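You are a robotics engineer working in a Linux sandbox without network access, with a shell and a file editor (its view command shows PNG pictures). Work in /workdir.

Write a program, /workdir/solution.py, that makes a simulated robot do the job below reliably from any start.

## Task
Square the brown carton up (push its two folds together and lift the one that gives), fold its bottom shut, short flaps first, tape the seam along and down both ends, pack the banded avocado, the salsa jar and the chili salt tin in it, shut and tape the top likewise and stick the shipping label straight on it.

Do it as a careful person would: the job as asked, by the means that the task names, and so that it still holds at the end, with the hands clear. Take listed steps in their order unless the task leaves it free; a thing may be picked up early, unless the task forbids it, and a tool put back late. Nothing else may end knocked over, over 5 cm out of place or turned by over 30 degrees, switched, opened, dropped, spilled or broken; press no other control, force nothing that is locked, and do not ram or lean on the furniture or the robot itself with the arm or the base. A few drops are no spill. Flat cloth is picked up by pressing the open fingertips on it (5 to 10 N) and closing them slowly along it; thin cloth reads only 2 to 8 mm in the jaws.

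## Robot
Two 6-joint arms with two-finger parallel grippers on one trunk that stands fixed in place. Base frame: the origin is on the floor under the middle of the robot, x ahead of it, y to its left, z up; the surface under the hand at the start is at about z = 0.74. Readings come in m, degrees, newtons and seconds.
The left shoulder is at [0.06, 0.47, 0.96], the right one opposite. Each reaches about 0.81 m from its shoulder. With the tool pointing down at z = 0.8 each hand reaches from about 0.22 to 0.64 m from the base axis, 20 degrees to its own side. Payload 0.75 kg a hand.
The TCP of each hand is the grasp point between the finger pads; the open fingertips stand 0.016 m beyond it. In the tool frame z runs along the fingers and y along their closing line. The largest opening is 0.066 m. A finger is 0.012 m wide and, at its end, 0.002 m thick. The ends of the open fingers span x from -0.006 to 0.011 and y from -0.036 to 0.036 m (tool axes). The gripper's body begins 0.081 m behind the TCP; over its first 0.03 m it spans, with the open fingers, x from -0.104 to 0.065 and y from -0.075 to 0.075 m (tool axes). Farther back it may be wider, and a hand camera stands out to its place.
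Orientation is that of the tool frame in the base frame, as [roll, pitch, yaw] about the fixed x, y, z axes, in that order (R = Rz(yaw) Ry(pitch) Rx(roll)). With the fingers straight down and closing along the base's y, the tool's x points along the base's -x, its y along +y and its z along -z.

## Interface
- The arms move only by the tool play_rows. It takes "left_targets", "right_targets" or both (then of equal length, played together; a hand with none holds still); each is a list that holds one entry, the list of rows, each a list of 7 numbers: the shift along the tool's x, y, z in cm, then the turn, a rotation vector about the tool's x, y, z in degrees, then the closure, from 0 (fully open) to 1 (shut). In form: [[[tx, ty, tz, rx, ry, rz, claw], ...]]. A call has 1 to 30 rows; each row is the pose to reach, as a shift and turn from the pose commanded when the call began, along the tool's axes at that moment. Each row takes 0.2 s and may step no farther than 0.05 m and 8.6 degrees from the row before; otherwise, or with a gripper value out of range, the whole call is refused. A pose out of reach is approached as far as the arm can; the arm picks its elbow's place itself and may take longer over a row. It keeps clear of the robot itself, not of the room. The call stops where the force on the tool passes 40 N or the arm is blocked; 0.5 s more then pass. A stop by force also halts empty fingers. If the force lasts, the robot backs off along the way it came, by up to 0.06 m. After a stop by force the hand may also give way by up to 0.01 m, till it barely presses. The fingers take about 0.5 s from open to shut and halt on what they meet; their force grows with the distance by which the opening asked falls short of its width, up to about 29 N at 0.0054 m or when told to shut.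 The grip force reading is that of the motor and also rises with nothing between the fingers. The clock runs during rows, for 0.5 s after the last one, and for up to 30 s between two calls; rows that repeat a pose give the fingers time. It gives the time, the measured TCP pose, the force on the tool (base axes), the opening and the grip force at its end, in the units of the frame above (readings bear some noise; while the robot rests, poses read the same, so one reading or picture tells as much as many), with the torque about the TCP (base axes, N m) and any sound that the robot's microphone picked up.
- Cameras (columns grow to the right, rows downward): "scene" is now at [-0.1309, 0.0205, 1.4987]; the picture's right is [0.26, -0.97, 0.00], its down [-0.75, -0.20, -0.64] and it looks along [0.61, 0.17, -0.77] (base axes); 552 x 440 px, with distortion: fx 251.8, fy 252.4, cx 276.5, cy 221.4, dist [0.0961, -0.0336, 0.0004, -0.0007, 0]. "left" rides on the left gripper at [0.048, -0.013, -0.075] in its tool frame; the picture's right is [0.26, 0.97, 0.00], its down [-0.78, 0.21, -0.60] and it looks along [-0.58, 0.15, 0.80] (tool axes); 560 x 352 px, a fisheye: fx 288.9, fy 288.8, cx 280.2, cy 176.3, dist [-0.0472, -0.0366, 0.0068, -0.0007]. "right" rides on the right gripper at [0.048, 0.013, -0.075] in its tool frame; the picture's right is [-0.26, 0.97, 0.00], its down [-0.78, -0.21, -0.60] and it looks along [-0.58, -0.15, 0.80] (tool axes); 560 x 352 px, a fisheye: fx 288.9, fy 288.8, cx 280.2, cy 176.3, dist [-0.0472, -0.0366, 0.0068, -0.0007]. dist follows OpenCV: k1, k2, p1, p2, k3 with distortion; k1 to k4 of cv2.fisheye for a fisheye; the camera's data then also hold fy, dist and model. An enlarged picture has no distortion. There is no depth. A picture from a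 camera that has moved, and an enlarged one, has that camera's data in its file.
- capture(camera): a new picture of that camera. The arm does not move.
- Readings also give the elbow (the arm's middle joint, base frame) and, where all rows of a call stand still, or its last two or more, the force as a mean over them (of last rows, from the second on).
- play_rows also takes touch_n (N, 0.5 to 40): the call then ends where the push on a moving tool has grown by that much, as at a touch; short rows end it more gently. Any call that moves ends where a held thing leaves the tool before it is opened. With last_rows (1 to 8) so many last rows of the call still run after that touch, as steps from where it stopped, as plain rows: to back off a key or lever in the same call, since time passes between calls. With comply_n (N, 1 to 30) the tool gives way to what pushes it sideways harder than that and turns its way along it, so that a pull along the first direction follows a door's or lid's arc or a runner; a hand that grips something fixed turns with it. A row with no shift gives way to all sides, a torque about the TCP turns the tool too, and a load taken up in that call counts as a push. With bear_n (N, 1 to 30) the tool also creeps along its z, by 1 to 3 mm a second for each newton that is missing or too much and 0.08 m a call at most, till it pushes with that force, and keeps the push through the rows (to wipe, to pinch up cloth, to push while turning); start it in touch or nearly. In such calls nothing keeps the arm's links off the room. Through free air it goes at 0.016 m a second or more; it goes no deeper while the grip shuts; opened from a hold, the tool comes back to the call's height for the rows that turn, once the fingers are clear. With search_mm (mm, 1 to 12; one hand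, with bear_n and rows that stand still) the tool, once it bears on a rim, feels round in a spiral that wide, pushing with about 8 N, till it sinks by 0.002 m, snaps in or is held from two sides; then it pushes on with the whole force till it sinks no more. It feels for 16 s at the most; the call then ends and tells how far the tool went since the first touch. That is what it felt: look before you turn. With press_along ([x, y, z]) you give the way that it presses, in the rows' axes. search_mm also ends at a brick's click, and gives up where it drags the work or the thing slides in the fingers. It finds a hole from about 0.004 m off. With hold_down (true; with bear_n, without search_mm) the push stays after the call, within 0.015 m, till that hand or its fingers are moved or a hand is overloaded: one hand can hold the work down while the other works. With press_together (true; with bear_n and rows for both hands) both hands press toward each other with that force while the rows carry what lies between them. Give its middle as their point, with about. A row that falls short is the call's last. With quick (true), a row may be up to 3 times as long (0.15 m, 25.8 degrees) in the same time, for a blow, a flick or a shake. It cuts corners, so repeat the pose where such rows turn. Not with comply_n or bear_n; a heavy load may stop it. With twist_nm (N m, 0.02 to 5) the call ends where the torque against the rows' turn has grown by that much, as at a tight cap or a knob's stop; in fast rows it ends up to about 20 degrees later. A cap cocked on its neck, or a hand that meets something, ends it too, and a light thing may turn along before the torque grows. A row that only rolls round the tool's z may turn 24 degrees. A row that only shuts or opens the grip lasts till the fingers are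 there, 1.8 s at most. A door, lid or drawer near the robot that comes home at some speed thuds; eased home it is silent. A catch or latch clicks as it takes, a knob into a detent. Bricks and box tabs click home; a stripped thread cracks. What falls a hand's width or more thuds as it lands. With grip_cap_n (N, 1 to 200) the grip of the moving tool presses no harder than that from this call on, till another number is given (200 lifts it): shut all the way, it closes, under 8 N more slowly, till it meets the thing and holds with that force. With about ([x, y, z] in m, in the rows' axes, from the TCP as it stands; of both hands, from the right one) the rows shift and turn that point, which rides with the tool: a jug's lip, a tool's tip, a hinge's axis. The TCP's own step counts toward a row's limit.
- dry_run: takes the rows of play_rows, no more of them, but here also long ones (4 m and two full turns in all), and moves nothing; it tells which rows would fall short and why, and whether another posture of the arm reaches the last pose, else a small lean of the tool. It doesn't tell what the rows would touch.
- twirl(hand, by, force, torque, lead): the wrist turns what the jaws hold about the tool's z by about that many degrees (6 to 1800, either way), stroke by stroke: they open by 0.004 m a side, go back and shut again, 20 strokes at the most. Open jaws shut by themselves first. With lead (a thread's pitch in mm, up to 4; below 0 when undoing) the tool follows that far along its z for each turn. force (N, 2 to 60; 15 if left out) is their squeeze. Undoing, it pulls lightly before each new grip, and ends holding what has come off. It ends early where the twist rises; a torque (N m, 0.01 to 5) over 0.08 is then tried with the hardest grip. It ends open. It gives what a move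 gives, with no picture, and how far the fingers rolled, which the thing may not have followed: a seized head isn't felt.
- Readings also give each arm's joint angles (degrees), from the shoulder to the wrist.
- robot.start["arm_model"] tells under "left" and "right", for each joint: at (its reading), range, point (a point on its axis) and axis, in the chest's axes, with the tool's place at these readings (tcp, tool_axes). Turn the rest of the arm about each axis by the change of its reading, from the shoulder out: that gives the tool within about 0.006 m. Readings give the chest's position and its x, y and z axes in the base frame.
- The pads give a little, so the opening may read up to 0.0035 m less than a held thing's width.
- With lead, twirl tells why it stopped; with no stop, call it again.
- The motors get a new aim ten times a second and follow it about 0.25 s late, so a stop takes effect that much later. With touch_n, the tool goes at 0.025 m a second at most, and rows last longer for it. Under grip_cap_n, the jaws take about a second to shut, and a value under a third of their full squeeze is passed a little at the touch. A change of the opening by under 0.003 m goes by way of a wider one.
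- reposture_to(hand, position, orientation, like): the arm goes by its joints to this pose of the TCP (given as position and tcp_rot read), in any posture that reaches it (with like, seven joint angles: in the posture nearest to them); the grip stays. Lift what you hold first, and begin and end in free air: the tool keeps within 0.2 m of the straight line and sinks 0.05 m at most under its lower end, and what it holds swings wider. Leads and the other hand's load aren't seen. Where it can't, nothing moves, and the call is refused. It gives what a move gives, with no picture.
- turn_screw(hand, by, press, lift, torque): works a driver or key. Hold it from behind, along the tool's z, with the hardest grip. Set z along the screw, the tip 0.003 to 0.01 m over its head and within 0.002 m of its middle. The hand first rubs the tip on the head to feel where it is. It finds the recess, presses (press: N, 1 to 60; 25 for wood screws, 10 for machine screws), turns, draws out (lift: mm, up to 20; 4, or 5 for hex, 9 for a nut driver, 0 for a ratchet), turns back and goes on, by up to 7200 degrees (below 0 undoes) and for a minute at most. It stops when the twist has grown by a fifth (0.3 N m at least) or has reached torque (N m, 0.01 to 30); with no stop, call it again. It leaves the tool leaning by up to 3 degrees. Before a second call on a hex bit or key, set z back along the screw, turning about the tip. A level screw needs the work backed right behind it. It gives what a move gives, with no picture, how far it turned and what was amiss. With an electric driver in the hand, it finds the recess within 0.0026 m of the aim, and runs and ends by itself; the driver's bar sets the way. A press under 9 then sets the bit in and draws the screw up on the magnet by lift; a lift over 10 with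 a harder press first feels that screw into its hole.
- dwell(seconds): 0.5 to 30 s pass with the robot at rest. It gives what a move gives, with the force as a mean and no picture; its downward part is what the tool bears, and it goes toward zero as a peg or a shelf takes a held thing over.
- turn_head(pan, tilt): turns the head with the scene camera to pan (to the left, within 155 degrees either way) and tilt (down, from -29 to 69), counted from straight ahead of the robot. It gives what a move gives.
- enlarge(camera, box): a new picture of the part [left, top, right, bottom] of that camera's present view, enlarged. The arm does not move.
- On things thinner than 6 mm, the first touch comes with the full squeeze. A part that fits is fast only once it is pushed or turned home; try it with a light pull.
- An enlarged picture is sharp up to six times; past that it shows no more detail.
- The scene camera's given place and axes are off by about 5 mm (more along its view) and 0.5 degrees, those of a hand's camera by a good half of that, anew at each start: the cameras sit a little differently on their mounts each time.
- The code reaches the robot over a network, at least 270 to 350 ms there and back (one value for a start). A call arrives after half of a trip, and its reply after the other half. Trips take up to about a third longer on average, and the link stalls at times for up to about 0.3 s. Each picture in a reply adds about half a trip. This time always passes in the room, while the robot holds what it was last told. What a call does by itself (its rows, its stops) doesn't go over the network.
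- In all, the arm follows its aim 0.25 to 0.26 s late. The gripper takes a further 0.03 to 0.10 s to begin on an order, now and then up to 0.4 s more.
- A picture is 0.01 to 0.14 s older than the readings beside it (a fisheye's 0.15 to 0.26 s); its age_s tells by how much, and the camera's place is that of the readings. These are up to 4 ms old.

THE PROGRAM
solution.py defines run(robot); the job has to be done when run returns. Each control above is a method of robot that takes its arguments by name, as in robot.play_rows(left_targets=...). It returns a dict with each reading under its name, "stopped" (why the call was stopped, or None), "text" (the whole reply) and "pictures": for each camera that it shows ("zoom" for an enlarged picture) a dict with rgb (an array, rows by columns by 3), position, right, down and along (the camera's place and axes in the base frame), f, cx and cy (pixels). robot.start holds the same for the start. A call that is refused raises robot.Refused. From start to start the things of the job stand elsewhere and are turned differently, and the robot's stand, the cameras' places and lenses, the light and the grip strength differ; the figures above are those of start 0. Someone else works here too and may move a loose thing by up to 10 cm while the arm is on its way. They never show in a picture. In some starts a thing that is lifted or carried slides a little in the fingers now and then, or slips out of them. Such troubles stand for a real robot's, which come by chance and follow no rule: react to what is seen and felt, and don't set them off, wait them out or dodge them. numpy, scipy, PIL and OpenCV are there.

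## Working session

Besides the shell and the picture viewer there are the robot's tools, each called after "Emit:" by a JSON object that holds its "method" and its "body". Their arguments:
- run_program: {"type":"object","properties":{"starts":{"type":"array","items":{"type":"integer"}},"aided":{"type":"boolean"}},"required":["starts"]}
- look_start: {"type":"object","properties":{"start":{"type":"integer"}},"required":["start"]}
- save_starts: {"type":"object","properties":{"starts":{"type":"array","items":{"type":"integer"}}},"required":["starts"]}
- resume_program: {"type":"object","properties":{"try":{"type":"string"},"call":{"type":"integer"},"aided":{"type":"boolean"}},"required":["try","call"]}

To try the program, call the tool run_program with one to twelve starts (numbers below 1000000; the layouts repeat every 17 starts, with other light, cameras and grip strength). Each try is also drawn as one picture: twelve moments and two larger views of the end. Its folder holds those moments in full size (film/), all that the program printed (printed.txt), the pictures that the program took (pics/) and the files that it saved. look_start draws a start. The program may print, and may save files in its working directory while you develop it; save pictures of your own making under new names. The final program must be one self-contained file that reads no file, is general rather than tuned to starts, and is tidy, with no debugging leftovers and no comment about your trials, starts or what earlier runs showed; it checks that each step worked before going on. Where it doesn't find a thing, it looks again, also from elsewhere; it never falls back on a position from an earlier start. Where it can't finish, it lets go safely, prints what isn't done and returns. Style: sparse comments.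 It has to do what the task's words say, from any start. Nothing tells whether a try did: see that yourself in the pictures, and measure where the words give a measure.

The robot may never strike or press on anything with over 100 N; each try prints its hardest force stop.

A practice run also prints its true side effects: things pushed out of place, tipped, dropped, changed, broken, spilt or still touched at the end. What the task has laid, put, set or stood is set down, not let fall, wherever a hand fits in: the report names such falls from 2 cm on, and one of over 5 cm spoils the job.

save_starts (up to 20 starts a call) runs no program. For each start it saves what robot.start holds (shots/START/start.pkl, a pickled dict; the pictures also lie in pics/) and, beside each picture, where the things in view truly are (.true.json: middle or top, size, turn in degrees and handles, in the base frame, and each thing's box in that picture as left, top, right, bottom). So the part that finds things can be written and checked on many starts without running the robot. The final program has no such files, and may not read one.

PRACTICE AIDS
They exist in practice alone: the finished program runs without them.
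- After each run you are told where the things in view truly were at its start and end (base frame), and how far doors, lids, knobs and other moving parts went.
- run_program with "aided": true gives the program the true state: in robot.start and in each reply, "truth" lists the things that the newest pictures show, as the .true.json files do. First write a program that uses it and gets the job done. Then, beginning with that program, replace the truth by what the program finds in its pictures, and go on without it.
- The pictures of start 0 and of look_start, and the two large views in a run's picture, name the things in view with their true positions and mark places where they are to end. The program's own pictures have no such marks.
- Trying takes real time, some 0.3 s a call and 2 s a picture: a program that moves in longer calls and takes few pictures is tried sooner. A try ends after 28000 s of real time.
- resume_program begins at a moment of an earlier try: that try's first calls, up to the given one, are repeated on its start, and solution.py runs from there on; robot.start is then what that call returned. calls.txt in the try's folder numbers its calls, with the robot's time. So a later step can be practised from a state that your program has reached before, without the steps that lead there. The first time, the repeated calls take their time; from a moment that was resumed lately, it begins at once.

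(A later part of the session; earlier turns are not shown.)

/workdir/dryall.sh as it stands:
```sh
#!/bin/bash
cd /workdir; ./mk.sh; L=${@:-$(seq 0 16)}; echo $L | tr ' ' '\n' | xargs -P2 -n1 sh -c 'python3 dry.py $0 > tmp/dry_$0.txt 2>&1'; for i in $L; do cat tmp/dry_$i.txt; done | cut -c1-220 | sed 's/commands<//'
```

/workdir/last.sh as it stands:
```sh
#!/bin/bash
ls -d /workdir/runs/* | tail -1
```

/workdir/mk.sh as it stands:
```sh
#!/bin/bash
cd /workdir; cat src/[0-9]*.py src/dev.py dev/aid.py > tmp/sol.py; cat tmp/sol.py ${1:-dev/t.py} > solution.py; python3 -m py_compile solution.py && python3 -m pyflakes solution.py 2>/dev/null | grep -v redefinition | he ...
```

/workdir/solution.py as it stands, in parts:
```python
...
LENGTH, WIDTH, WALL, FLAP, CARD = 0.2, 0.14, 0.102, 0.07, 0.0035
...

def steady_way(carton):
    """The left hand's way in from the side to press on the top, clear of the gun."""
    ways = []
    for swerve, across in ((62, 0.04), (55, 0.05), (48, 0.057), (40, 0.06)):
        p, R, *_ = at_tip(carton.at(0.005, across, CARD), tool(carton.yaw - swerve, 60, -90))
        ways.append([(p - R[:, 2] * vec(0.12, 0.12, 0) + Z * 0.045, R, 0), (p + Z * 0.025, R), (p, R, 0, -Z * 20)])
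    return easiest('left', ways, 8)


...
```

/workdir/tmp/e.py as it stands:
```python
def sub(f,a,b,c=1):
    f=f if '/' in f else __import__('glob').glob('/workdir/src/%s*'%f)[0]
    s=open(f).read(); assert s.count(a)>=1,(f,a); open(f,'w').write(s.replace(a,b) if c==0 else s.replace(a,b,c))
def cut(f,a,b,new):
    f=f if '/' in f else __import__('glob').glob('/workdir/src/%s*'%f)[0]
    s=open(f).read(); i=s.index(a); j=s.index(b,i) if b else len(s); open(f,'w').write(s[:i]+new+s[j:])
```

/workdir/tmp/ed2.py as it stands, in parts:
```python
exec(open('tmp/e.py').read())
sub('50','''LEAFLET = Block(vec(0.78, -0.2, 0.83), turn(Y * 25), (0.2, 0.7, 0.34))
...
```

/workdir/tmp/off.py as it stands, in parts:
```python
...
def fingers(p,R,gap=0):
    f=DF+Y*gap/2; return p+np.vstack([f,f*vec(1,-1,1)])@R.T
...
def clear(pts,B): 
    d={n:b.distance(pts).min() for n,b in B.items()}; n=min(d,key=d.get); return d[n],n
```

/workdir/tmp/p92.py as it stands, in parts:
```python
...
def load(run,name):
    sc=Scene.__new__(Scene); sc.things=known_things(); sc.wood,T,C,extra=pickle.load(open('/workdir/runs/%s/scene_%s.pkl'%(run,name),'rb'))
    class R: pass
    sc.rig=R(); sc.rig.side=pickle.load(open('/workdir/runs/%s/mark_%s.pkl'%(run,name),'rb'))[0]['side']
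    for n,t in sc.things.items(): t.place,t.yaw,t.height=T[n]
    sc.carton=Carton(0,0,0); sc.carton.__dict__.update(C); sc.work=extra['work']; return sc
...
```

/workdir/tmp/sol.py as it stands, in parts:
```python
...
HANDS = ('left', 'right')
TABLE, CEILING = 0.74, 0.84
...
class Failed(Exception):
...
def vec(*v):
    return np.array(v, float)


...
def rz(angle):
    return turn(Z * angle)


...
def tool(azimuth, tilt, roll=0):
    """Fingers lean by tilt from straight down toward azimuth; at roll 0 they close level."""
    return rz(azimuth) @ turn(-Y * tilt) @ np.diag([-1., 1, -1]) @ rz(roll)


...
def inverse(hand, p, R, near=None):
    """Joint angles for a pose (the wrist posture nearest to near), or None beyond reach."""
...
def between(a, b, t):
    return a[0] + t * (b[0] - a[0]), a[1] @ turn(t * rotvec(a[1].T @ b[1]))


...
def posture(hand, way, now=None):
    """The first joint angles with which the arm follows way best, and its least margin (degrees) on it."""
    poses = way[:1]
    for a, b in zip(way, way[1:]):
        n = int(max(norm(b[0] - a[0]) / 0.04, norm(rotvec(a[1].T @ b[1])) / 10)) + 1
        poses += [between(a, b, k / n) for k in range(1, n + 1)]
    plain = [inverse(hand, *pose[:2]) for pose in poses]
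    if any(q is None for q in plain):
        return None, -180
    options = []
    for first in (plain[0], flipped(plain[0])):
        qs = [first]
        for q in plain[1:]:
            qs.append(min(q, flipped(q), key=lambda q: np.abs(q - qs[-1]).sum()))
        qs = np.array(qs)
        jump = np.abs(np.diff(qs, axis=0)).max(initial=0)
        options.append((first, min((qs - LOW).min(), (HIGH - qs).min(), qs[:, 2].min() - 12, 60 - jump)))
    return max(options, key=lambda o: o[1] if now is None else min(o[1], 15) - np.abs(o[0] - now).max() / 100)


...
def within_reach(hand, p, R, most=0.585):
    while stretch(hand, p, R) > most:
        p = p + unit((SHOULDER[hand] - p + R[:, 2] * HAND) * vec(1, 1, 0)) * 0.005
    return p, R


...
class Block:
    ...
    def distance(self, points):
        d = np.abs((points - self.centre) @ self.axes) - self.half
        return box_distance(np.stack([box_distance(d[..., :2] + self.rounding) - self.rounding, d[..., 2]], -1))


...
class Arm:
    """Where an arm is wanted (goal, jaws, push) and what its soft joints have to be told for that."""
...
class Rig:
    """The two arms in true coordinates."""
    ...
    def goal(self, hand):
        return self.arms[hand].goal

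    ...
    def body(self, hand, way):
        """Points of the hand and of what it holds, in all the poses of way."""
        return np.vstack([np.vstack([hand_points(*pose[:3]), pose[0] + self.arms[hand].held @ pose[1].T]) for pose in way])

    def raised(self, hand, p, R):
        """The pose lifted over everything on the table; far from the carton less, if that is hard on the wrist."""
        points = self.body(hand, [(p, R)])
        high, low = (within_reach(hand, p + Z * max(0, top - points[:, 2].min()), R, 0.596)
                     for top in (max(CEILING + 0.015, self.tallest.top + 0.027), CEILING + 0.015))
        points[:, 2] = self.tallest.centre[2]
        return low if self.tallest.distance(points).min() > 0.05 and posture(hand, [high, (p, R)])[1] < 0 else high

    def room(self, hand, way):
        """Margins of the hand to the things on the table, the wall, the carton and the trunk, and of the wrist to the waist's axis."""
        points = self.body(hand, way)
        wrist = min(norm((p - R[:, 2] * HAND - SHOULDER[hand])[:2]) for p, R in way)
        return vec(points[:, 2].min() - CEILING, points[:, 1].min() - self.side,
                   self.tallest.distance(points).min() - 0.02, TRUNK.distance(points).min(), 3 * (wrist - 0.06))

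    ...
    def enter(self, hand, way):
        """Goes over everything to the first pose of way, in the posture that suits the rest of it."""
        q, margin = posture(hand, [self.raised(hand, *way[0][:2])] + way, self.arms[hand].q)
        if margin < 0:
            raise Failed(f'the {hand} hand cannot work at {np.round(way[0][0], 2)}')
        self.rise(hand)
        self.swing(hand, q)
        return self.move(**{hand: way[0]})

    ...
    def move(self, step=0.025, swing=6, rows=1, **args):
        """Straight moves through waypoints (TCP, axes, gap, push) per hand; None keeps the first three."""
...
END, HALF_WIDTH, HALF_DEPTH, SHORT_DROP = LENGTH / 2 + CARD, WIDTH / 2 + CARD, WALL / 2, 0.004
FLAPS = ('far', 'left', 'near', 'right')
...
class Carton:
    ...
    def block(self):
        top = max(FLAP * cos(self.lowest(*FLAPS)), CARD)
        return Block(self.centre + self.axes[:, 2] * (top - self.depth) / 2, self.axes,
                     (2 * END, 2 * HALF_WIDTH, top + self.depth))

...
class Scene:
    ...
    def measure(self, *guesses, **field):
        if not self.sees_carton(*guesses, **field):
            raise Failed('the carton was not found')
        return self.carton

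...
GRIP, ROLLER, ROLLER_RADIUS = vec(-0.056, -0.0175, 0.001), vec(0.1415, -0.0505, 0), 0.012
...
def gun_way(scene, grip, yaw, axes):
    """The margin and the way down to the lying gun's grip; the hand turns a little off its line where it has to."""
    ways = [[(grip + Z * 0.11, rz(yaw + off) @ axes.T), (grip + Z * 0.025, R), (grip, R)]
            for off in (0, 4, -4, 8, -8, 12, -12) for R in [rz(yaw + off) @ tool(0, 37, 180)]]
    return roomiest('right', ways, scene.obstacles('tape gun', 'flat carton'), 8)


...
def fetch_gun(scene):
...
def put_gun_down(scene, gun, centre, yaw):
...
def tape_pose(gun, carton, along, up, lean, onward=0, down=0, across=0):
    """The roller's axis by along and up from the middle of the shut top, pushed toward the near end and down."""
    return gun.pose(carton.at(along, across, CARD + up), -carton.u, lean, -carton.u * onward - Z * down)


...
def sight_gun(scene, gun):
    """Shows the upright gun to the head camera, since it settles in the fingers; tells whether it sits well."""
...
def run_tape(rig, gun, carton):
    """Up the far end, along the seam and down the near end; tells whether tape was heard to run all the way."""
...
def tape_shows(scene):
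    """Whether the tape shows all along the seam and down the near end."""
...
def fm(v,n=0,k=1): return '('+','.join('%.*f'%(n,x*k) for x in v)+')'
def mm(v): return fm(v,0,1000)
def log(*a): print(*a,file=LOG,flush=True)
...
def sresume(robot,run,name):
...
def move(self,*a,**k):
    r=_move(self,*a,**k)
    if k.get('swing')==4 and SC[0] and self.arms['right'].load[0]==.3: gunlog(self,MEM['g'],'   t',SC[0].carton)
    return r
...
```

```bash
cd /workdir && grep -n "MARK" runs/087_start107/log.txt; cat > dev/t3.py <<'E'
VAR={}
_tw=tape_way
def tape_way(gun, carton, higher=0, lower=0):
    w=_tw(gun,carton,higher,lower); r=ROLLER_RADIUS; wall=END+r; top=r+higher; under=.6*higher-lower
    P=lambda a,z,l,f: tape_pose(gun,carton,a/1000,top+z/1000,l,0,f)
    if VAR.get('near'):
        w['near half']=[P(*x) for x in VAR['near']]; w['edge']=[P(*x) for x in VAR['edge']]+w['edge'][-1:]
    return w
_rt=roll_tape
def roll_tape(rig,gun,carton,stage,higher):
    if VAR.get('split') and stage=='edge':
        way=tape_way(gun,carton,higher)[stage]; a=(*rig.goal('right'),0,rig.arms['right'].push)
        for b in way:
            for t in (.5,1): rig.move(right=(*between(a,b,t),0,a[3]+t*(b[3]-a[3])),step=.008,swing=4)
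            a=b
        return True
    return _rt(rig,gun,carton,stage,higher)
B=dict(near=[(-74,1,-35,6)],edge=[(-92,0,-52,8),(-113,-1,-60,9),(-120,-6,-66,4)])
C=dict(near=[(-74,1,-30,6)],edge=[(-104,0,-42,7),(-114,-1,-60,9),(-120,-6,-66,4)])
D=dict(near=[(-74,1,-35,8)],edge=[(-92,0,-55,11),(-113,-1,-60,13),(-122,-6,-66,5)])
def run(robot):
    sc=sresume(robot,'087_start107','fold_bottom'); gun=fetch_gun(sc)
    for n,v in (('B',B),('A split',dict(split=1)),('C',C),('D',D),('B split',dict(B,split=1))):
        VAR.clear(); VAR.update(v); log('VARIANT',n)
        sight_gun(sc,gun); run_tape(sc.rig,gun,sc.carton)
        if n=='B':
            put_gun_down(sc,gun,sc.things['tape gun'].place,sc.things['tape gun'].yaw); sc.measure(dict.fromkeys(FLAPS,90)); tape_shows(sc); gun=fetch_gun(sc)
E
./mk.sh dev/t3.py; cat > tmp/p105.py <<'E'
exec(open('/workdir/tmp/p92.py').read().split("if __name__")[0])
sc=load('087_start88','fold_bottom'); g=sc.things['tape gun']; g.place,g.yaw=vec(.498,-.367,.769),10
rig=Rig.__new__(Rig); rig.arms={h:Arm(h) for h in HANDS}; rig.tallest=sc.carton.block(); rig.side=sc.rig.side
AX=tool(0,52,180).T
room,way=gun_way(sc,g.place+rz(g.yaw)@GRIP,g.yaw,AX); p,R=way[0]; pts=rig.body('right',[(p,R)]); print(room,pts[:,2].min(),rig.tallest.top)
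for top in np.linspace(rig.tallest.top+.027,.855,6):
    q=within_reach('right',p+Z*max(0,top-pts[:,2].min()),R,.596); print(mm(q[0]),fm(inverse('right',*q)),posture('right',[q]+way)[1],posture('right',[q,(p,R)])[1])
pts[:,2]=rig.tallest.centre[2]; print(rig.tallest.distance(pts).min())
E
python3 tmp/p105.py
```

```text
9:MARK cal call 56 t 54 01:15:23
43:MARK square_up call 188 t 340 01:19:24
46:MARK turn_bottom_up call 200 t 370 01:19:45
64:MARK fold_bottom call 267 t 564 01:22:03
167:MARK tape_bottom call 472 t 1108 01:29:59
8 0.8499596728332212 0.9578606568309398
(446,-394,1015) (15,-18,133,-27,15,-149) 0.18392960948665404 0.18392960948665404
(446,-394,989) (15,-15,136,-42,10,-133) 2.4524846349160896 2.4524846349160896
(446,-394,963) (15,-12,139,-78,7,-97) 9.427898807157497 9.427898807157497
(446,-394,937) (15,-8,141,-126,8,-49) 9.75539754362569 14.677026646727228
(446,-394,911) (15,-3,143,-149,13,-25) 9.75539754362569 14.677026646727228
(446,-394,885) (15,2,144,-159,19,-15) 9.75539754362569 14.677026646727228
0.0435459203584843
```

```bash
cd /workdir && cat > tmp/ed3.py <<'E'
exec(open('tmp/e.py').read())
cut('10','    def raised(self','    def room(self','''    def raised(self, hand, p, R):
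        """The pose lifted over everything on the table; clear of the carton less, if that is easier on the wrist."""
        points = self.body(hand, [(p, R)])
        poses = [within_reach(hand, p + Z * max(0, top - points[:, 2].min()), R, 0.596)
                 for top in np.linspace(max(CEILING, self.tallest.top + 0.012), CEILING, 4) + 0.015]
        points[:, 2] = self.tallest.centre[2]
        if self.tallest.distance(points).min() < 0.03:
            return poses[0]
        return max(poses, key=lambda pose: min(1, posture(hand, [pose, (p, R)])[1]))

''')
sub('10','qs[:, 2].min() - 12, 60 - jump)))','qs[:, 2].min() - 12, max(-1, 60 - jump))))')
sub('10','''        if margin < 0:
            raise Failed(f'the {hand} hand cannot work''','''        if margin < -2:
            raise Failed(f'the {hand} hand cannot work''')
E
python3 tmp/ed3.py; ./mk.sh dev/t3.py
```

```text
(no output)
```

Emit:
{"method": "resume_program", "body": {"try": "087_start107", "call": 267, "aided": true}}

```text
start 107: the program ran to its end; ended at 1029 s after 177 calls; force stops 0; side effects: gk gun is still touched; picture: runs/088_start107/film.png
truly, at the start (base frame, m): banded avocado middle [0.369, 0.06, 0.772], turned -103.0 degrees; brown carton inside top [0.45, -0.194, 0.813], turned -104.0 degrees; salsa jar middle [0.449, 0.095, 0.778], turned -103.0 degrees; chili salt tin middle [0.429, 0.008, 0.761], turned -103.0 degrees; shipping label middle [0.584, 0.075, 0.815], turned -103.0 degrees; brown carton back bottom flap middle [0.377, -0.32, 0.751], turned to 0.0 degrees (shut 90.0, open 0.0); brown carton front bottom flap middle [0.41, -0.184, 0.742], turned to 0.0 degrees (shut 90.0, open 0.0); brown carton left bottom flap middle [0.42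, -0.155, 0.748], turned to 0.0 degrees (shut 90.0, open 0.0); brown carton back wall middle [0.46, -0.34, 0.751], turned to 178.0 degrees (shut 90.0, open 0.0); brown carton left wall middle [0.501, -0.175, 0.748], turned to 2.0 degrees (shut 90.0, open 0.0); goods tray middle [0.406, 0.059, 0.746], turned -103.0 degrees; brown carton back top flap middle [0.544, -0.36, 0.751], turned to 0.0 degrees (shut 90.0, open 0.0); brown carton left top flap middle [0.581, -0.194, 0.748], turned to 0.0 degrees (shut 90.0, open 0.0); brown carton front top flap middle [0.577, -0.224, 0.742], turned to 0.0 degrees (shut 90.0, open 0.0); label feeder middle [0.609, 0.069, 0.777], turned -103.0 degrees
truly, at the end (base frame, m): brown carton middle [0.348, -0.228, 0.861], turned -34.0 degrees; banded avocado middle [0.369, 0.06, 0.772], turned -103.0 degrees; brown carton inside top [0.388, -0.169, 0.906], turned -34.0 degrees; salsa jar middle [0.449, 0.095, 0.778], turned -103.0 degrees; chili salt tin middle [0.429, 0.008, 0.761], turned -103.0 degrees; shipping label middle [0.584, 0.075, 0.815], turned -103.0 degrees; red tape gun middle [0.237, -0.07, 1.102], turned -35.0 degrees; brown carton left bottom flap middle [0.334, -0.133, 0.908], turned to 90.0 degrees (shut 90.0, open 0.0); brown carton left wall middle [0.305, -0.112, 0.861], turned to 89.1 degrees (shut 90.0, open 0.0); brown carton front bottom flap middle [0.368, -0.199, 0.912], turned to 90.2 degrees (shut 90.0, open 0.0); brown carton back bottom flap middle [0.41, -0.14, 0.912], turned to 90.3 degrees (shut 90.0, open 0.0); brown carton back wall middle [0.43, -0.11, 0.861], turned to 90.9 degrees (shut 90.0, open 0.0); brown carton right bottom flap middle [0.444, -0.206, 0.908], turned to 90.0 degrees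 (shut 90.0, open 0.0); brown carton left top flap middle [0.305, -0.112, 0.779], turned to -0.0 degrees (shut 90.0, open 0.0); brown carton right wall middle [0.473, -0.226, 0.861], turned to 89.1 degrees (shut 90.0, open 0.0); brown carton front top flap middle [0.348, -0.228, 0.775], turned to 0.8 degrees (shut 90.0, open 0.0)
truly, parts that move: brown carton back bottom flap turns from 90 (shut) to 0 (open) degrees: 0 at the start, -13.1 to 90.3 on the way, 90.3 at the end; brown carton front bottom flap turns from 90 (shut) to 0 (open) degrees: 0 at the start, -1.4 to 90.3 on the way, 90.2 at the end; brown carton left bottom flap turns from 90 (shut) to 0 (open) degrees: 0 at the start, 0 to 113.7 on the way, 90 at the end; brown carton back wall turns from 90 (shut) to 0 (open) degrees: 178 at the start, 48.6 to 178 on the way, 90.9 at the end; brown carton left wall turns from 90 (shut) to 0 (open) degrees: 2 at the start, 2 to 131.4 on the way, 89.1 at the end; brown carton back top flap turns from 90 (shut) to 0 (open) degrees: 0 at the start, -4 to 4.1 on the way, 1 at the end; brown carton left top flap turns from 90 (shut) to 0 (open) degrees: 0 at the start, 0 to 0 on the way, -0 at the end; brown carton front top flap turns from 90 (shut) to 0 (open) degrees: 0 at the start, -0.6 to 6.7 on the way, 0.8 at the end
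```

```bash
cd /workdir; d=$(./last.sh); echo $d; grep "^   t goal\|VARIANT\|heard\|run_tape\|tape_shows\|Error" $d/log.txt | grep -v "goal (1[14][0-9]\|goal (8[56]\|goal (-15" | cut -c1-105; cat $d/printed.txt | tail
```

```text
/workdir/runs/088_start107
VARIANT B
   #290 heard: rip
   #291 heard: rip, rip, rip
   t goal (-10,0,12) est (-10,-0,14) true (-18,-1,10) dR (1,-2,-3) grip (-53,-19,1) F (8,3,10) g22.4 C(34
   #293 heard: rip, rip
   t goal (-74,-0,16) est (-78,-3,7) true (-64,-9,9) dR (-1,-3,3) grip (-52,-19,2) F (-0,-9,-5) g22.1 C(3
   #296 heard: rip, rip
   t goal (-122,-0,-5) est (-123,-1,-9) true (-119,-2,-6) dR (-1,-1,0) grip (-50,-19,2) F (-1,2,-1) g21.8
   #297 heard: rip
   t goal (-116,0,-58) est (-112,-1,-61) true (-118,-1,-74) dR (-1,-1,-5) grip (-51,-20,2) F (-7,5,1) g23
   t goal (-116,0,-62) est (-117,3,-59) true (-127,-1,-67) dR (-1,-2,-5) grip (-52,-20,2) F (-9,15,0) g23
   #299 heard: snap
  run_tape True
  tape_shows True
VARIANT A split
   #340 heard: rip
   #341 heard: rip
   #342 heard: rip, rip, rip
   t goal (-10,-0,12) est (-12,-1,13) true (-16,-7,10) dR (-3,-2,-2) grip (-53,-19,-1) F (7,3,9) g22.1 C(
   #344 heard: rip, rip
   t goal (-74,-0,15) est (-78,-5,4) true (-62,-5,9) dR (-0,-1,4) grip (-52,-19,0) F (-0,-7,-4) g22.4 C(3
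   t goal (-81,0,12) est (-83,-6,1) true (-70,-6,9) dR (1,-1,4) grip (-51,-19,1) F (1,-9,-4) g22.4 C(342,
   t goal (-92,-0,14) est (-96,-6,-0) true (-85,-7,8) dR (-0,-1,4) grip (-51,-19,1) F (2,-9,-3) g22.4 C(3
   t goal (-102,0,13) est (-106,-7,-1) true (-97,-9,8) dR (0,-1,4) grip (-50,-19,1) F (2,-10,-3) g22.4 C(
   #350 heard: rip
   t goal (-113,-0,13) est (-121,-5,-5) true (-116,-7,-3) dR (-1,-1,1) grip (-51,-19,1) F (1,-11,-5) g21.
   t goal (-116,0,10) est (-120,-5,-5) true (-117,-6,-2) dR (-1,-1,1) grip (-51,-20,1) F (2,-10,-5) g21.8
   t goal (-120,-0,8) est (-122,-1,-1) true (-118,-3,1) dR (-0,-1,1) grip (-51,-20,0) F (3,-9,-5) g21.8 C
   t goal (-121,-0,1) est (-122,-2,-5) true (-119,-3,-3) dR (-0,-1,1) grip (-51,-19,1) F (-1,2,-1) g21.8 
   t goal (-122,-0,-6) est (-121,-0,-10) true (-118,-1,-8) dR (-1,-1,1) grip (-52,-19,1) F (-1,1,-1) g21.
   #355 heard: rip
   t goal (-115,0,-58) est (-109,-1,-61) true (-119,-1,-76) dR (-1,-1,-6) grip (-52,-21,1) F (-5,4,-0) g2
   t goal (-115,0,-62) est (-114,3,-59) true (-129,-2,-69) dR (1,-2,-6) grip (-52,-20,1) F (-8,15,-0) g23
   #357 heard: snap
  run_tape True
VARIANT C
   #372 heard: rip
   #373 heard: rip
   #374 heard: rip, rip, rip, rip
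   t goal (-10,-0,12) est (-11,-2,11) true (-10,-1,10) dR (2,-0,-1) grip (-57,-20,1) F (9,3,8) g21.8 C(34
   #376 heard: rip, rip
   t goal (-74,-0,13) est (-75,-3,5) true (-64,-6,10) dR (-1,-1,3) grip (-56,-19,1) F (-1,-8,-5) g21.8 C(
   #379 heard: rip, rip
   t goal (-122,-0,-7) est (-122,-1,-12) true (-121,-4,-7) dR (-2,-1,1) grip (-55,-20,1) F (-0,-0,-1) g21
   #380 heard: rip
   t goal (-115,0,-58) est (-107,-3,-61) true (-115,-5,-70) dR (-2,-1,-4) grip (-55,-20,1) F (-5,3,-0) g2
   t goal (-115,0,-62) est (-110,1,-58) true (-122,-3,-65) dR (-0,-2,-5) grip (-57,-20,1) F (-6,13,-2) g2
   #382 heard: snap
  run_tape True
VARIANT D
   #398 heard: rip, rip, rip
   t goal (-10,-0,12) est (-10,-0,14) true (-11,-7,10) dR (-3,-2,-1) grip (-61,-19,-0) F (6,3,9) g22.1 C(
   #400 heard: rip, rip
   t goal (-74,-0,16) est (-80,-5,3) true (-61,-5,9) dR (-0,-0,5) grip (-59,-19,1) F (0,-7,-4) g22.1 C(34
   #403 heard: rip, rip
   t goal (-122,-0,-5) est (-123,-1,-11) true (-116,0,-4) dR (-1,-1,2) grip (-59,-19,2) F (-1,1,0) g21.8 
   #404 heard: rip
   t goal (-115,0,-58) est (-107,-1,-60) true (-112,-4,-69) dR (0,-2,-4) grip (-58,-20,2) F (-7,4,-1) g23
   t goal (-115,0,-62) est (-110,2,-59) true (-117,-4,-65) dR (-0,-3,-4) grip (-59,-20,1) F (-7,14,-2) g2
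   #406 heard: snap
  run_tape False
VARIANT B split
   #424 heard: rip, rip, rip
   t goal (-10,-0,12) est (-10,-1,15) true (-10,-8,10) dR (-3,-2,-1) grip (-64,-20,0) F (7,3,10) g22.1 C(
   #426 heard: rip, rip
   t goal (-74,-0,17) est (-78,-4,5) true (-61,-7,10) dR (-1,-1,4) grip (-62,-19,1) F (0,-8,-5) g21.8 C(3
   t goal (-82,0,14) est (-85,-5,3) true (-71,-6,10) dR (-1,-1,4) grip (-61,-19,1) F (1,-9,-4) g21.8 C(34
   t goal (-92,-0,16) est (-97,-6,1) true (-85,-7,9) dR (-1,-1,3) grip (-62,-19,1) F (1,-8,-3) g21.8 C(34
   #431 heard: rip
   t goal (-102,0,15) est (-107,-5,-0) true (-95,-7,9) dR (-1,-1,4) grip (-61,-19,2) F (2,-9,-2) g21.8 C(
   t goal (-113,-0,15) est (-122,-8,-12) true (-111,-9,-4) dR (-1,-1,3) grip (-62,-19,1) F (2,-9,-6) g21.
   t goal (-116,0,12) est (-122,-6,-8) true (-113,-7,-0) dR (-1,-1,2) grip (-61,-19,1) F (2,-9,-4) g21.8 
   t goal (-120,-0,10) est (-124,-3,-5) true (-116,-3,4) dR (-1,-1,3) grip (-61,-19,2) F (3,-10,-4) g21.8
   t goal (-121,-0,2) est (-124,-1,-7) true (-114,-2,2) dR (-1,-1,3) grip (-61,-19,1) F (-0,1,-1) g21.8 C
   t goal (-121,-0,-5) est (-123,-1,-10) true (-114,-3,-2) dR (-1,-1,3) grip (-62,-19,1) F (-1,1,0) g21.8
   t goal (-115,0,-58) est (-116,8,-30) true (-101,-2,4) dR (-2,-4,10) grip (-59,-18,2) F (-12,8,9) g23.4
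   t goal (-124,-0,-10) est (-125,-1,-16) true (-118,-2,-7) dR (-0,-1,2) grip (-60,-19,1) F (-0,0,-0) g21
   #439 heard: rip
   t goal (-115,0,-58) est (-105,-3,-62) true (-109,-4,-70) dR (-2,-1,-4) grip (-60,-21,1) F (-5,3,-0) g2
   t goal (-115,0,-62) est (-106,2,-59) true (-115,-4,-65) dR (-0,-2,-4) grip (-61,-21,1) F (-6,13,-3) g2
   #441 heard: snap
  run_tape False
```

```bash
cd /workdir && cat > tmp/ed4.py <<'E'
exec(open('tmp/e.py').read())
cut('65','def tape_way(','def steady_way(','''def tape_way(gun, carton, higher=0, lower=0):
    """The stages of the stroke; higher lifts its near half, lower sets the roller on the near end farther down.

    The push grows with the lean, since the roller only bears on the tape while the gun gives way in the fingers.
    """
    r, F, leg = ROLLER_RADIUS, 8, np.interp(carton.depth, (WALL, WALL + FLAP), (0.05, 0.058))
    wall, top = END + r, r + higher
    stages = {'approach': [(wall + 0.025, -0.05, 15, 0, 0, -0.11), (wall + 0.025, -0.05, 15)],
              'set on': [(wall + 0.008, -0.048, 15), (wall, -0.036, 15, 10.5)],
              'far end': [(wall, 0.004, 15, 10.5), (wall, r + 0.012, 15, 3), (END - 0.018, r + 0.014, 14)],
              'far half': [(END - 0.02, r, 12, 0, F), (-0.01, r, 0, 1, F)],
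              'near half': [(0.03 - END, top + 0.001, -32, 0, 6)],
              'edge': [(0.004 - END, top, -45, 0, 7.5), (-END - 0.009, top - 0.001, -60, 0, 9),
                       (-wall - 0.004, top - 0.006, -66, 0, 4), (-wall - 0.006 - lower / 2, -0.007 - lower, -66, 0, 1)],
              'near end': [(-wall, -0.011 - lower, -66, -F, 1), (-wall, -leg, -66, -F, 1)],
              'cut': [(-wall, -leg - 0.004, -38, -F, 1)],
              'leave': [(-wall - 0.035, -leg - 0.004, -38), (-wall - 0.035, 0.04, -30)]}
    return {name: [tape_pose(gun, carton, *step) for step in steps] for name, steps in stages.items()}


''')
E
python3 tmp/ed4.py; ./dryall.sh 3 10 | grep -v "other 8\|other 1[012]\|leaflet" | tail; cat src/[0-9]*.py > solution.py; python3 -m pyflakes solution.py; wc -l solution.py
```

```text
3 | calls | 378 | 21s |   plan 10 (390,-70,750) -0.03 |   plan 10 (390,-70,750) -0.03
10 | calls | 354 | 17s |   plan 10 (350,-270,750) -0.03 |   plan 10 (350,-270,750) -0.03
     fold_top left other 9 press_short_flaps<fold_first_long_flap<fold_flaps<fold_top
     stick_label left posture 2 enter<take_label<stick_label
2196 solution.py
python3.13: No module named pyflakes
```

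Emit:
{"method": "run_program", "body": {"starts": [115,116,117,118,119,120,121,122,123,124,125,126]}}

```text
start 115: the program ran to its end; ended at 1459 s after 634 calls; force stops 0; side effects: none; picture: runs/089_start115/film.png
truly, at the start (base frame, m): brown carton middle [0.504, -0.156, 0.742], turned -67.0 degrees; banded avocado middle [0.39, 0.096, 0.772], turned -83.0 degrees; brown carton inside top [0.463, -0.173, 0.813], turned -67.0 degrees; salsa jar middle [0.453, 0.157, 0.778], turned -83.0 degrees; chili salt tin middle [0.464, 0.068, 0.761], turned -83.0 degrees; shipping label middle [0.588, 0.119, 0.815], turned -114.0 degrees; goods tray middle [0.425, 0.108, 0.746], turned -83.0 degrees; brown carton left bottom flap middle [0.416, -0.161, 0.748], turned to 0.0 degrees (shut 90.0, open 0.0); brown carton front bottom flap middle [0.425, -0.19, 0.742], turned to 0.0 degrees (shut 90.0, open 0.0); brown carton left wall middle [0.492, -0.128, 0.748], turned to 2.0 degrees (shut 90.0, open 0.0); label feeder middle [0.611, 0.109, 0.777], turned -114.0 degrees; brown carton back bottom flap middle [0.48, -0.319, 0.751], turned to 0.0 degrees (shut 90.0, open 0.0); brown carton left top flap middle [0.568, -0.096, 0.748], turned to 0.0 degrees (shut 90.0, open 0.0); brown carton back wall middle [0.559, -0.285, 0.751], turned to 178.0 degrees (shut 90.0, open 0.0); brown carton front top flap middle [0.584, -0.122, 0.742], turned to 0.0 degrees (shut 90.0, open 0.0); brown carton back top flap middle [0.638, -0.251, 0.751], turned to 0.0 degrees (shut 90.0, open 0.0)
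truly, at the end (base frame, m): brown carton middle [0.429, -0.113, 0.792], turned -36.0 degrees; banded avocado middle [0.374, -0.186, 0.773], turned 49.0 degrees; brown carton inside top [0.387, -0.17, 0.748], turned -36.0 degrees; salsa jar middle [0.43, -0.153, 0.779], turned -90.0 degrees; chili salt tin middle [0.387, -0.126, 0.763], turned 15.0 degrees; shipping label middle [0.41, -0.156, 0.845], turned -126.0 degrees; brown carton back top flap middle [0.367, -0.201, 0.843], turned to 89.9 degrees (shut 90.0, open 0.0); brown carton back wall middle [0.346, -0.229, 0.792], turned to 90.6 degrees (shut 90.0, open 0.0); brown carton right top flap middle [0.441, -0.21, 0.839], turned to 90.0 degrees (shut 90.0, open 0.0); red tape gun middle [0.533, -0.509, 0.769], turned 6.0 degrees; brown carton right wall middle [0.47, -0.231, 0.792], turned to 89.4 degrees (shut 90.0, open 0.0); brown carton left top flap middle [0.334, -0.132, 0.839], turned to 90.0 degrees (shut 90.0, open 0.0); brown carton front top flap middle [0.408, -0.141, 0.843], turned to 90.3 degrees (shut 90.0, open 0.0); brown carton back bottom flap middle [0.367, -0.201, 0.742], turned to 90.0 degrees (shut 90.0, open 0.0); linen caddy middle [0.587, 0.57, 0.764], turned -90.0 degrees
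truly, parts that move: brown carton left bottom flap turns from 90 (shut) to 0 (open) degrees: 0 at the start, 0 to 112.4 on the way, 89.7 at the end; brown carton front bottom flap turns from 90 (shut) to 0 (open) degrees: 0 at the start, -1.4 to 90.3 on the way, 90 at the end; brown carton left wall turns from 90 (shut) to 0 (open) degrees: 2 at the start, 2 to 132.4 on the way, 89.4 at the end; brown carton back bottom flap turns from 90 (shut) to 0 (open) degrees: 0 at the start, -13.2 to 90.4 on the way, 90 at the end; brown carton left top flap turns from 90 (shut) to 0 (open) degrees: 0 at the start, 0 to 122.4 on the way, 90 at the end; brown carton back wall turns from 90 (shut) to 0 (open) degrees: 178 at the start, 47.6 to 178 on the way, 90.6 at the end; brown carton front top flap turns from 90 (shut) to 0 (open) degrees: 0 at the start, -13.6 to 90.3 on the way, 90.3 at the end; brown carton back top flap turns from 90 (shut) to 0 (open) degrees: 0 at the start, -0.9 to 90.3 on the way, 89.9 at the end

start 116: the program ran to its end; ended at 1742 s after 745 calls; force stops 0; side effects: none; picture: runs/089_start116/film.png
truly, at the start (base frame, m): banded avocado middle [0.347, 0.306, 0.772], turned -95.0 degrees; brown carton inside top [0.434, -0.096, 0.813], turned 51.0 degrees; salsa jar middle [0.421, 0.352, 0.778], turned -95.0 degrees; chili salt tin middle [0.413, 0.262, 0.761], turned -95.0 degrees; shipping label middle [0.561, 0.207, 0.815], turned -98.0 degrees; brown carton left top flap middle [0.316, -0.04, 0.748], turned to 0.0 degrees (shut 90.0, open 0.0); brown carton left wall middle [0.38, -0.091, 0.748], turned to 2.0 degrees (shut 90.0, open 0.0); brown carton front top flap middle [0.331, -0.014, 0.742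], turned to 0.0 degrees (shut 90.0, open 0.0); goods tray middle [0.383, 0.31, 0.746], turned -95.0 degrees; brown carton left bottom flap middle [0.444, -0.143, 0.748], turned to 0.0 degrees (shut 90.0, open 0.0); brown carton back top flap middle [0.419, 0.095, 0.751], turned to 0.0 degrees (shut 90.0, open 0.0); brown carton front bottom flap middle [0.466, -0.122, 0.742], turned to 0.0 degrees (shut 90.0, open 0.0); brown carton back wall middle [0.486, 0.041, 0.751], turned to 178.0 degrees (shut 90.0, open 0.0); label feeder middle [0.587, 0.203, 0.777], turned -98.0 degrees; brown carton back bottom flap middle [0.554, -0.013, 0.751], turned to 0.0 degrees (shut 90.0, open 0.0); red tape gun middle [0.443, -0.361, 0.769], turned 18.0 degrees
truly, at the end (base frame, m): brown carton middle [0.426, -0.099, 0.792], turned -37.0 degrees; banded avocado middle [0.368, -0.173, 0.771], turned 62.0 degrees; brown carton inside top [0.382, -0.156, 0.748], turned -37.0 degrees; salsa jar middle [0.425, -0.139, 0.779], turned -67.0 degrees; chili salt tin middle [0.375, -0.099, 0.763], turned -124.0 degrees; shipping label middle [0.399, -0.141, 0.845], turned -127.0 degrees; brown carton back top flap middle [0.362, -0.185, 0.843], turned to 89.8 degrees (shut 90.0, open 0.0); goods tray middle [0.383, 0.31, 0.746], turned -95.0 degrees; red tape gun middle [0.449, -0.355, 0.769], turned 19.0 degrees; brown carton back wall middle [0.34, -0.214, 0.792], turned to 90.7 degrees (shut 90.0, open 0.0); brown carton right top flap middle [0.435, -0.197, 0.839], turned to 90.0 degrees (shut 90.0, open 0.0); brown carton right wall middle [0.464, -0.218, 0.792], turned to 89.3 degrees (shut 90.0, open 0.0); brown carton left top flap middle [0.331, -0.116, 0.839], turned to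 90.0 degrees (shut 90.0, open 0.0); brown carton front top flap middle [0.404, -0.127, 0.843], turned to 90.3 degrees (shut 90.0, open 0.0); brown carton back bottom flap middle [0.362, -0.185, 0.742], turned to 90.0 degrees (shut 90.0, open 0.0)
truly, parts that move: brown carton left top flap turns from 90 (shut) to 0 (open) degrees: 0 at the start, 0 to 112.8 on the way, 90 at the end; brown carton left wall turns from 90 (shut) to 0 (open) degrees: 2 at the start, 2 to 134.5 on the way, 89.3 at the end; brown carton front top flap turns from 90 (shut) to 0 (open) degrees: 0 at the start, -16.7 to 90.3 on the way, 90.3 at the end; brown carton left bottom flap turns from 90 (shut) to 0 (open) degrees: 0 at the start, 0 to 116.1 on the way, 89.7 at the end; brown carton back top flap turns from 90 (shut) to 0 (open) degrees: 0 at the start, -8.1 to 90.3 on the way, 89.8 at the end; brown carton front bottom flap turns from 90 (shut) to 0 (open) degrees: 0 at the start, -3.1 to 90.2 on the way, 90 at the end; brown carton back wall turns from 90 (shut) to 0 (open) degrees: 178 at the start, 45.5 to 178 on the way, 90.7 at the end; brown carton back bottom flap turns from 90 (shut) to 0 (open) degrees: 0 at the start, -11.3 to 90.4 on the way, 90 at the end

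start 117: the program ran to its end; ended at 1510 s after 639 calls; force stops 0; side effects: none; picture: runs/089_start117/film.png
truly, at the start (base frame, m): brown carton middle [0.384, -0.201, 0.742], turned -79.0 degrees; banded avocado middle [0.302, 0.099, 0.772], turned -99.0 degrees; brown carton inside top [0.34, -0.21, 0.813], turned -79.0 degrees; salsa jar middle [0.379, 0.14, 0.778], turned -99.0 degrees; chili salt tin middle [0.366, 0.051, 0.761], turned -99.0 degrees; shipping label middle [0.497, 0.01, 0.815], turned -85.0 degrees; goods tray middle [0.339, 0.101, 0.746], turned -99.0 degrees; label feeder middle [0.523, 0.012, 0.777], turned -85.0 degrees; brown carton back wall middle [0.412, -0.338, 0.751], turned to 178.0 degrees (shut 90.0, open 0.0); brown carton back bottom flap middle [0.327, -0.355, 0.751], turned to 0.0 degrees (shut 90.0, open 0.0); brown carton back top flap middle [0.496, -0.321, 0.751], turned to 0.0 degrees (shut 90.0, open 0.0); brown carton left wall middle [0.378, -0.172, 0.748], turned to 2.0 degrees (shut 90.0, open 0.0); brown carton front bottom flap middle [0.299, -0.218, 0.742], turned to 0.0 degrees (shut 90.0, open 0.0); brown carton left bottom flap middle [0.297, -0.188, 0.748], turned to 0.0 degrees (shut 90.0, open 0.0); brown carton front top flap middle [0.469, -0.184, 0.742], turned to 0.0 degrees (shut 90.0, open 0.0); brown carton left top flap middle [0.459, -0.155, 0.748], turned to 0.0 degrees (shut 90.0, open 0.0)
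truly, at the end (base frame, m): brown carton middle [0.427, -0.119, 0.792], turned -39.0 degrees; banded avocado middle [0.366, -0.192, 0.771], turned 66.0 degrees; brown carton inside top [0.382, -0.175, 0.748], turned -39.0 degrees; salsa jar middle [0.423, -0.16, 0.779], turned -109.0 degrees; chili salt tin middle [0.373, -0.118, 0.763], turned -126.0 degrees; shipping label middle [0.398, -0.162, 0.846], turned -129.0 degrees; red tape gun middle [0.429, -0.514, 0.769], turned 22.0 degrees; brown carton back top flap middle [0.361, -0.205, 0.843], turned to 89.8 degrees (shut 90.0, open 0.0); brown carton right top flap middle [0.434, -0.218, 0.839], turned to 90.0 degrees (shut 90.0, open 0.0); brown carton back wall middle [0.338, -0.232, 0.792], turned to 91.0 degrees (shut 90.0, open 0.0); linen caddy middle [0.487, 0.57, 0.764], turned -90.0 degrees; brown carton right wall middle [0.462, -0.24, 0.792], turned to 89.0 degrees (shut 90.0, open 0.0); brown carton left top flap middle [0.331, -0.134, 0.839], turned to 90.0 degrees (shut 90.0, open 0.0); brown carton front top flap middle [0.404, -0.147, 0.843], turned to 90.3 degrees (shut 90.0, open 0.0); brown carton back bottom flap middle [0.361, -0.205, 0.742], turned to 90.0 degrees (shut 90.0, open 0.0); caddy knob middle [0.345, 0.787, 0.761], turned -90.0 degrees
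truly, parts that move: brown carton back wall turns from 90 (shut) to 0 (open) degrees: 178 at the start, 49.1 to 178 on the way, 91 at the end; brown carton back bottom flap turns from 90 (shut) to 0 (open) degrees: 0 at the start, -12.3 to 90.4 on the way, 90 at the end; brown carton back top flap turns from 90 (shut) to 0 (open) degrees: 0 at the start, -9 to 90.2 on the way, 89.8 at the end; brown carton left wall turns from 90 (shut) to 0 (open) degrees: 2 at the start, 2 to 130.9 on the way, 89 at the end; brown carton front bottom flap turns from 90 (shut) to 0 (open) degrees: 0 at the start, -1.5 to 90.3 on the way, 90 at the end; brown carton left bottom flap turns from 90 (shut) to 0 (open) degrees: 0 at the start, 0 to 119.4 on the way, 89.7 at the end; brown carton front top flap turns from 90 (shut) to 0 (open) degrees: 0 at the start, -14.9 to 90.3 on the way, 90.3 at the end; brown carton left top flap turns from 90 (shut) to 0 (open) degrees: 0 at the start, 0 to 117.6 on the way, 90 at the end

start 118: the program ran to its end; ended at 1346 s after 573 calls; force stops 0; side effects: none; picture: runs/089_start118/film.png
truly, at the start (base frame, m): brown carton middle [0.373, -0.205, 0.742], turned -100.0 degrees; banded avocado middle [0.467, 0.186, 0.772], turned 179.0 degrees; brown carton inside top [0.329, -0.197, 0.813], turned -100.0 degrees; salsa jar middle [0.517, 0.115, 0.778], turned 179.0 degrees; chili salt tin middle [0.427, 0.117, 0.761], turned 179.0 degrees; shipping label middle [0.536, -0.019, 0.815], turned -117.0 degrees; goods tray middle [0.473, 0.15, 0.746], turned 179.0 degrees; brown carton left wall middle [0.378, -0.175, 0.748], turned to 2.0 degrees (shut 90.0, open 0.0); label feeder middle [0.559, -0.03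, 0.777], turned -117.0 degrees; brown carton left bottom flap middle [0.296, -0.161, 0.748], turned to 0.0 degrees (shut 90.0, open 0.0); brown carton front bottom flap middle [0.287, -0.19, 0.742], turned to 0.0 degrees (shut 90.0, open 0.0); brown carton left top flap middle [0.459, -0.189, 0.748], turned to 0.0 degrees (shut 90.0, open 0.0); brown carton back wall middle [0.349, -0.342, 0.751], turned to 178.0 degrees (shut 90.0, open 0.0); brown carton front top flap middle [0.458, -0.219, 0.742], turned to 0.0 degrees (shut 90.0, open 0.0); brown carton back bottom flap middle [0.264, -0.328, 0.751], turned to 0.0 degrees (shut 90.0, open 0.0); brown carton back top flap middle [0.434, -0.357, 0.751], turned to 0.0 degrees (shut 90.0, open 0.0)
truly, at the end (base frame, m): brown carton middle [0.425, -0.115, 0.792], turned -36.0 degrees; banded avocado middle [0.368, -0.193, 0.771], turned -110.0 degrees; brown carton inside top [0.383, -0.173, 0.748], turned -36.0 degrees; salsa jar middle [0.424, -0.155, 0.779], turned 172.0 degrees; chili salt tin middle [0.371, -0.118, 0.763], turned 172.0 degrees; shipping label middle [0.404, -0.159, 0.845], turned -125.0 degrees; brown carton back top flap middle [0.364, -0.204, 0.843], turned to 89.8 degrees (shut 90.0, open 0.0); red tape gun middle [0.43, -0.589, 0.769], turned 12.0 degrees; brown carton back wall middle [0.343, -0.233, 0.792], turned to 90.9 degrees (shut 90.0, open 0.0); brown carton right top flap middle [0.437, -0.213, 0.839], turned to 90.0 degrees (shut 90.0, open 0.0); linen caddy middle [0.537, 0.52, 0.764], turned -90.0 degrees; brown carton right wall middle [0.467, -0.233, 0.792], turned to 89.1 degrees (shut 90.0, open 0.0); brown carton left top flap middle [0.331, -0.135, 0.839], turned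 to 90.0 degrees (shut 90.0, open 0.0); brown carton front top flap middle [0.404, -0.144, 0.843], turned to 90.3 degrees (shut 90.0, open 0.0); caddy knob middle [0.395, 0.737, 0.761], turned -90.0 degrees; brown carton back bottom flap middle [0.364, -0.204, 0.742], turned to 90.0 degrees (shut 90.0, open 0.0)
truly, parts that move: brown carton left wall turns from 90 (shut) to 0 (open) degrees: 2 at the start, 2 to 129.8 on the way, 89.1 at the end; brown carton left bottom flap turns from 90 (shut) to 0 (open) degrees: 0 at the start, 0 to 120.5 on the way, 89.7 at the end; brown carton front bottom flap turns from 90 (shut) to 0 (open) degrees: 0 at the start, -2.5 to 90.3 on the way, 90 at the end; brown carton left top flap turns from 90 (shut) to 0 (open) degrees: 0 at the start, 0 to 122 on the way, 90 at the end; brown carton back wall turns from 90 (shut) to 0 (open) degrees: 178 at the start, 50.2 to 178 on the way, 90.9 at the end; brown carton front top flap turns from 90 (shut) to 0 (open) degrees: 0 at the start, -15.3 to 90.4 on the way, 90.3 at the end; brown carton back bottom flap turns from 90 (shut) to 0 (open) degrees: 0 at the start, -15.8 to 90.4 on the way, 90 at the end; brown carton back top flap turns from 90 (shut) to 0 (open) degrees: 0 at the start, -9.7 to 90.3 on the way, 89.8 at the end

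start 119: the program ran to its end; ended at 1392 s after 577 calls; force stops 0; side effects: none; picture: runs/089_start119/film.png
truly, at the start (base frame, m): brown carton middle [0.363, -0.065, 0.742], turned -89.0 degrees; banded avocado middle [0.316, 0.183, 0.772], turned -86.0 degrees; brown carton inside top [0.318, -0.066, 0.813], turned -89.0 degrees; salsa jar middle [0.383, 0.24, 0.778], turned -86.0 degrees; chili salt tin middle [0.388, 0.15, 0.761], turned -86.0 degrees; shipping label middle [0.534, 0.18, 0.815], turned -113.0 degrees; brown carton left wall middle [0.362, -0.035, 0.748], turned to 2.0 degrees (shut 90.0, open 0.0); brown carton left bottom flap middle [0.279, -0.037, 0.748], turned to 0.0 degrees (shut 90.0, open 0.0); brown carton back wall middle [0.366, -0.205, 0.751], turned to 178.0 degrees (shut 90.0, open 0.0); brown carton front bottom flap middle [0.276, -0.067, 0.742], turned to 0.0 degrees (shut 90.0, open 0.0); brown carton back bottom flap middle [0.279, -0.207, 0.751], turned to 0.0 degrees (shut 90.0, open 0.0); brown carton left top flap middle [0.444, -0.033, 0.748], turned to 0.0 degrees (shut 90.0, open 0.0); brown carton front top flap middle [0.449, -0.063, 0.742], turned to 0.0 degrees (shut 90.0, open 0.0); brown carton back top flap middle [0.452, -0.203, 0.751], turned to 0.0 degrees (shut 90.0, open 0.0); goods tray middle [0.352, 0.193, 0.746], turned -86.0 degrees; label feeder middle [0.558, 0.17, 0.777], turned -113.0 degrees
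truly, at the end (base frame, m): brown carton middle [0.437, -0.106, 0.792], turned -34.0 degrees; banded avocado middle [0.384, -0.185, 0.771], turned 80.0 degrees; brown carton inside top [0.397, -0.165, 0.748], turned -34.0 degrees; salsa jar middle [0.436, -0.147, 0.779], turned -96.0 degrees; chili salt tin middle [0.391, -0.109, 0.763], turned -72.0 degrees; shipping label middle [0.415, -0.149, 0.845], turned -123.0 degrees; brown carton back top flap middle [0.378, -0.196, 0.843], turned to 89.8 degrees (shut 90.0, open 0.0); red tape gun middle [0.475, -0.438, 0.769], turned -11.0 degrees; brown carton back wall middle [0.358, -0.225, 0.792], turned to 90.8 degrees (shut 90.0, open 0.0); brown carton right top flap middle [0.452, -0.203, 0.839], turned to 90.0 degrees (shut 90.0, open 0.0); brown carton left top flap middle [0.343, -0.128, 0.839], turned to 90.0 degrees (shut 90.0, open 0.0); brown carton right wall middle [0.481, -0.223, 0.792], turned to 89.2 degrees (shut 90.0, open 0.0); brown carton front top flap middle [0.417, -0.135, 0.843], turned to 90.4 degrees (shut 90.0, open 0.0); goods tray middle [0.352, 0.193, 0.746], turned -86.0 degrees; brown carton back bottom flap middle [0.378, -0.196, 0.742], turned to 90.0 degrees (shut 90.0, open 0.0)
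truly, parts that move: brown carton left wall turns from 90 (shut) to 0 (open) degrees: 2 at the start, 2 to 133.5 on the way, 89.2 at the end; brown carton left bottom flap turns from 90 (shut) to 0 (open) degrees: 0 at the start, 0 to 115.4 on the way, 89.7 at the end; brown carton back wall turns from 90 (shut) to 0 (open) degrees: 178 at the start, 46.5 to 178 on the way, 90.8 at the end; brown carton front bottom flap turns from 90 (shut) to 0 (open) degrees: 0 at the start, -3.3 to 90.3 on the way, 90 at the end; brown carton back bottom flap turns from 90 (shut) to 0 (open) degrees: 0 at the start, -11.8 to 90.4 on the way, 90 at the end; brown carton left top flap turns from 90 (shut) to 0 (open) degrees: 0 at the start, 0 to 118.6 on the way, 90 at the end; brown carton front top flap turns from 90 (shut) to 0 (open) degrees: 0 at the start, -15 to 90.4 on the way, 90.4 at the end; brown carton back top flap turns from 90 (shut) to 0 (open) degrees: 0 at the start, -7.8 to 90.3 on the way, 89.8 at the end

start 120: the program ran to its end; ended at 1376 s after 596 calls; force stops 0; side effects: none; picture: runs/089_start120/film.png
truly, at the start (base frame, m): brown carton middle [0.374, -0.206, 0.742], turned -81.0 degrees; banded avocado middle [0.37, 0.031, 0.772], turned -87.0 degrees; brown carton inside top [0.33, -0.213, 0.813], turned -81.0 degrees; salsa jar middle [0.437, 0.086, 0.778], turned -87.0 degrees; chili salt tin middle [0.441, -0.004, 0.761], turned -87.0 degrees; shipping label middle [0.581, 0.02, 0.815], turned -106.0 degrees; goods tray middle [0.405, 0.04, 0.746], turned -87.0 degrees; brown carton left wall middle [0.369, -0.176, 0.748], turned to 2.0 degrees (shut 90.0, open 0.0); brown carton left bottom flap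 middle [0.288, -0.189, 0.748], turned to 0.0 degrees (shut 90.0, open 0.0); brown carton left top flap middle [0.451, -0.163, 0.748], turned to 0.0 degrees (shut 90.0, open 0.0); label feeder middle [0.606, 0.013, 0.777], turned -106.0 degrees; brown carton front bottom flap middle [0.289, -0.219, 0.742], turned to 0.0 degrees (shut 90.0, open 0.0); brown carton front top flap middle [0.46, -0.192, 0.742], turned to 0.0 degrees (shut 90.0, open 0.0); brown carton back wall middle [0.397, -0.344, 0.751], turned to 178.0 degrees (shut 90.0, open 0.0); brown carton back bottom flap middle [0.311, -0.358, 0.751], turned to 0.0 degrees (shut 90.0, open 0.0); brown carton back top flap middle [0.482, -0.33, 0.751], turned to 0.0 degrees (shut 90.0, open 0.0)
truly, at the end (base frame, m): brown carton middle [0.411, -0.15, 0.792], turned -36.0 degrees; banded avocado middle [0.35, -0.224, 0.771], turned 71.0 degrees; brown carton inside top [0.369, -0.208, 0.748], turned -36.0 degrees; salsa jar middle [0.405, -0.202, 0.779], turned -97.0 degrees; chili salt tin middle [0.364, -0.158, 0.763], turned -6.0 degrees; shipping label middle [0.394, -0.193, 0.845], turned -125.0 degrees; brown carton back top flap middle [0.35, -0.238, 0.843], turned to 89.8 degrees (shut 90.0, open 0.0); brown carton back wall middle [0.329, -0.267, 0.792], turned to 91.0 degrees (shut 90.0, open 0.0); brown carton right top flap middle [0.423, -0.248, 0.839], turned to 90.0 degrees (shut 90.0, open 0.0); red tape gun middle [0.438, -0.532, 0.769], turned 9.0 degrees; brown carton left top flap middle [0.317, -0.169, 0.839], turned to 90.0 degrees (shut 90.0, open 0.0); brown carton right wall middle [0.452, -0.269, 0.792], turned to 89.0 degrees (shut 90.0, open 0.0); brown carton front top flap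 middle [0.39, -0.179, 0.843], turned to 90.3 degrees (shut 90.0, open 0.0); linen caddy middle [0.537, 0.52, 0.764], turned -90.0 degrees; brown carton back bottom flap middle [0.35, -0.238, 0.742], turned to 90.0 degrees (shut 90.0, open 0.0); caddy knob middle [0.395, 0.737, 0.761], turned -90.0 degrees
truly, parts that move: brown carton left wall turns from 90 (shut) to 0 (open) degrees: 2 at the start, 2 to 129.7 on the way, 89 at the end; brown carton left bottom flap turns from 90 (shut) to 0 (open) degrees: 0 at the start, 0 to 121.2 on the way, 89.7 at the end; brown carton left top flap turns from 90 (shut) to 0 (open) degrees: 0 at the start, 0 to 123.2 on the way, 90 at the end; brown carton front bottom flap turns from 90 (shut) to 0 (open) degrees: 0 at the start, -1.6 to 90.4 on the way, 90 at the end; brown carton front top flap turns from 90 (shut) to 0 (open) degrees: 0 at the start, -13.8 to 90.4 on the way, 90.3 at the end; brown carton back wall turns from 90 (shut) to 0 (open) degrees: 178 at the start, 50.3 to 178 on the way, 91 at the end; brown carton back bottom flap turns from 90 (shut) to 0 (open) degrees: 0 at the start, -15.8 to 90.4 on the way, 90 at the end; brown carton back top flap turns from 90 (shut) to 0 (open) degrees: 0 at the start, -11.2 to 90.3 on the way, 89.8 at the end

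start 121: the program ran to its end; ended at 1158 s after 518 calls; force stops 0; side effects: none; picture: runs/089_start121/film.png
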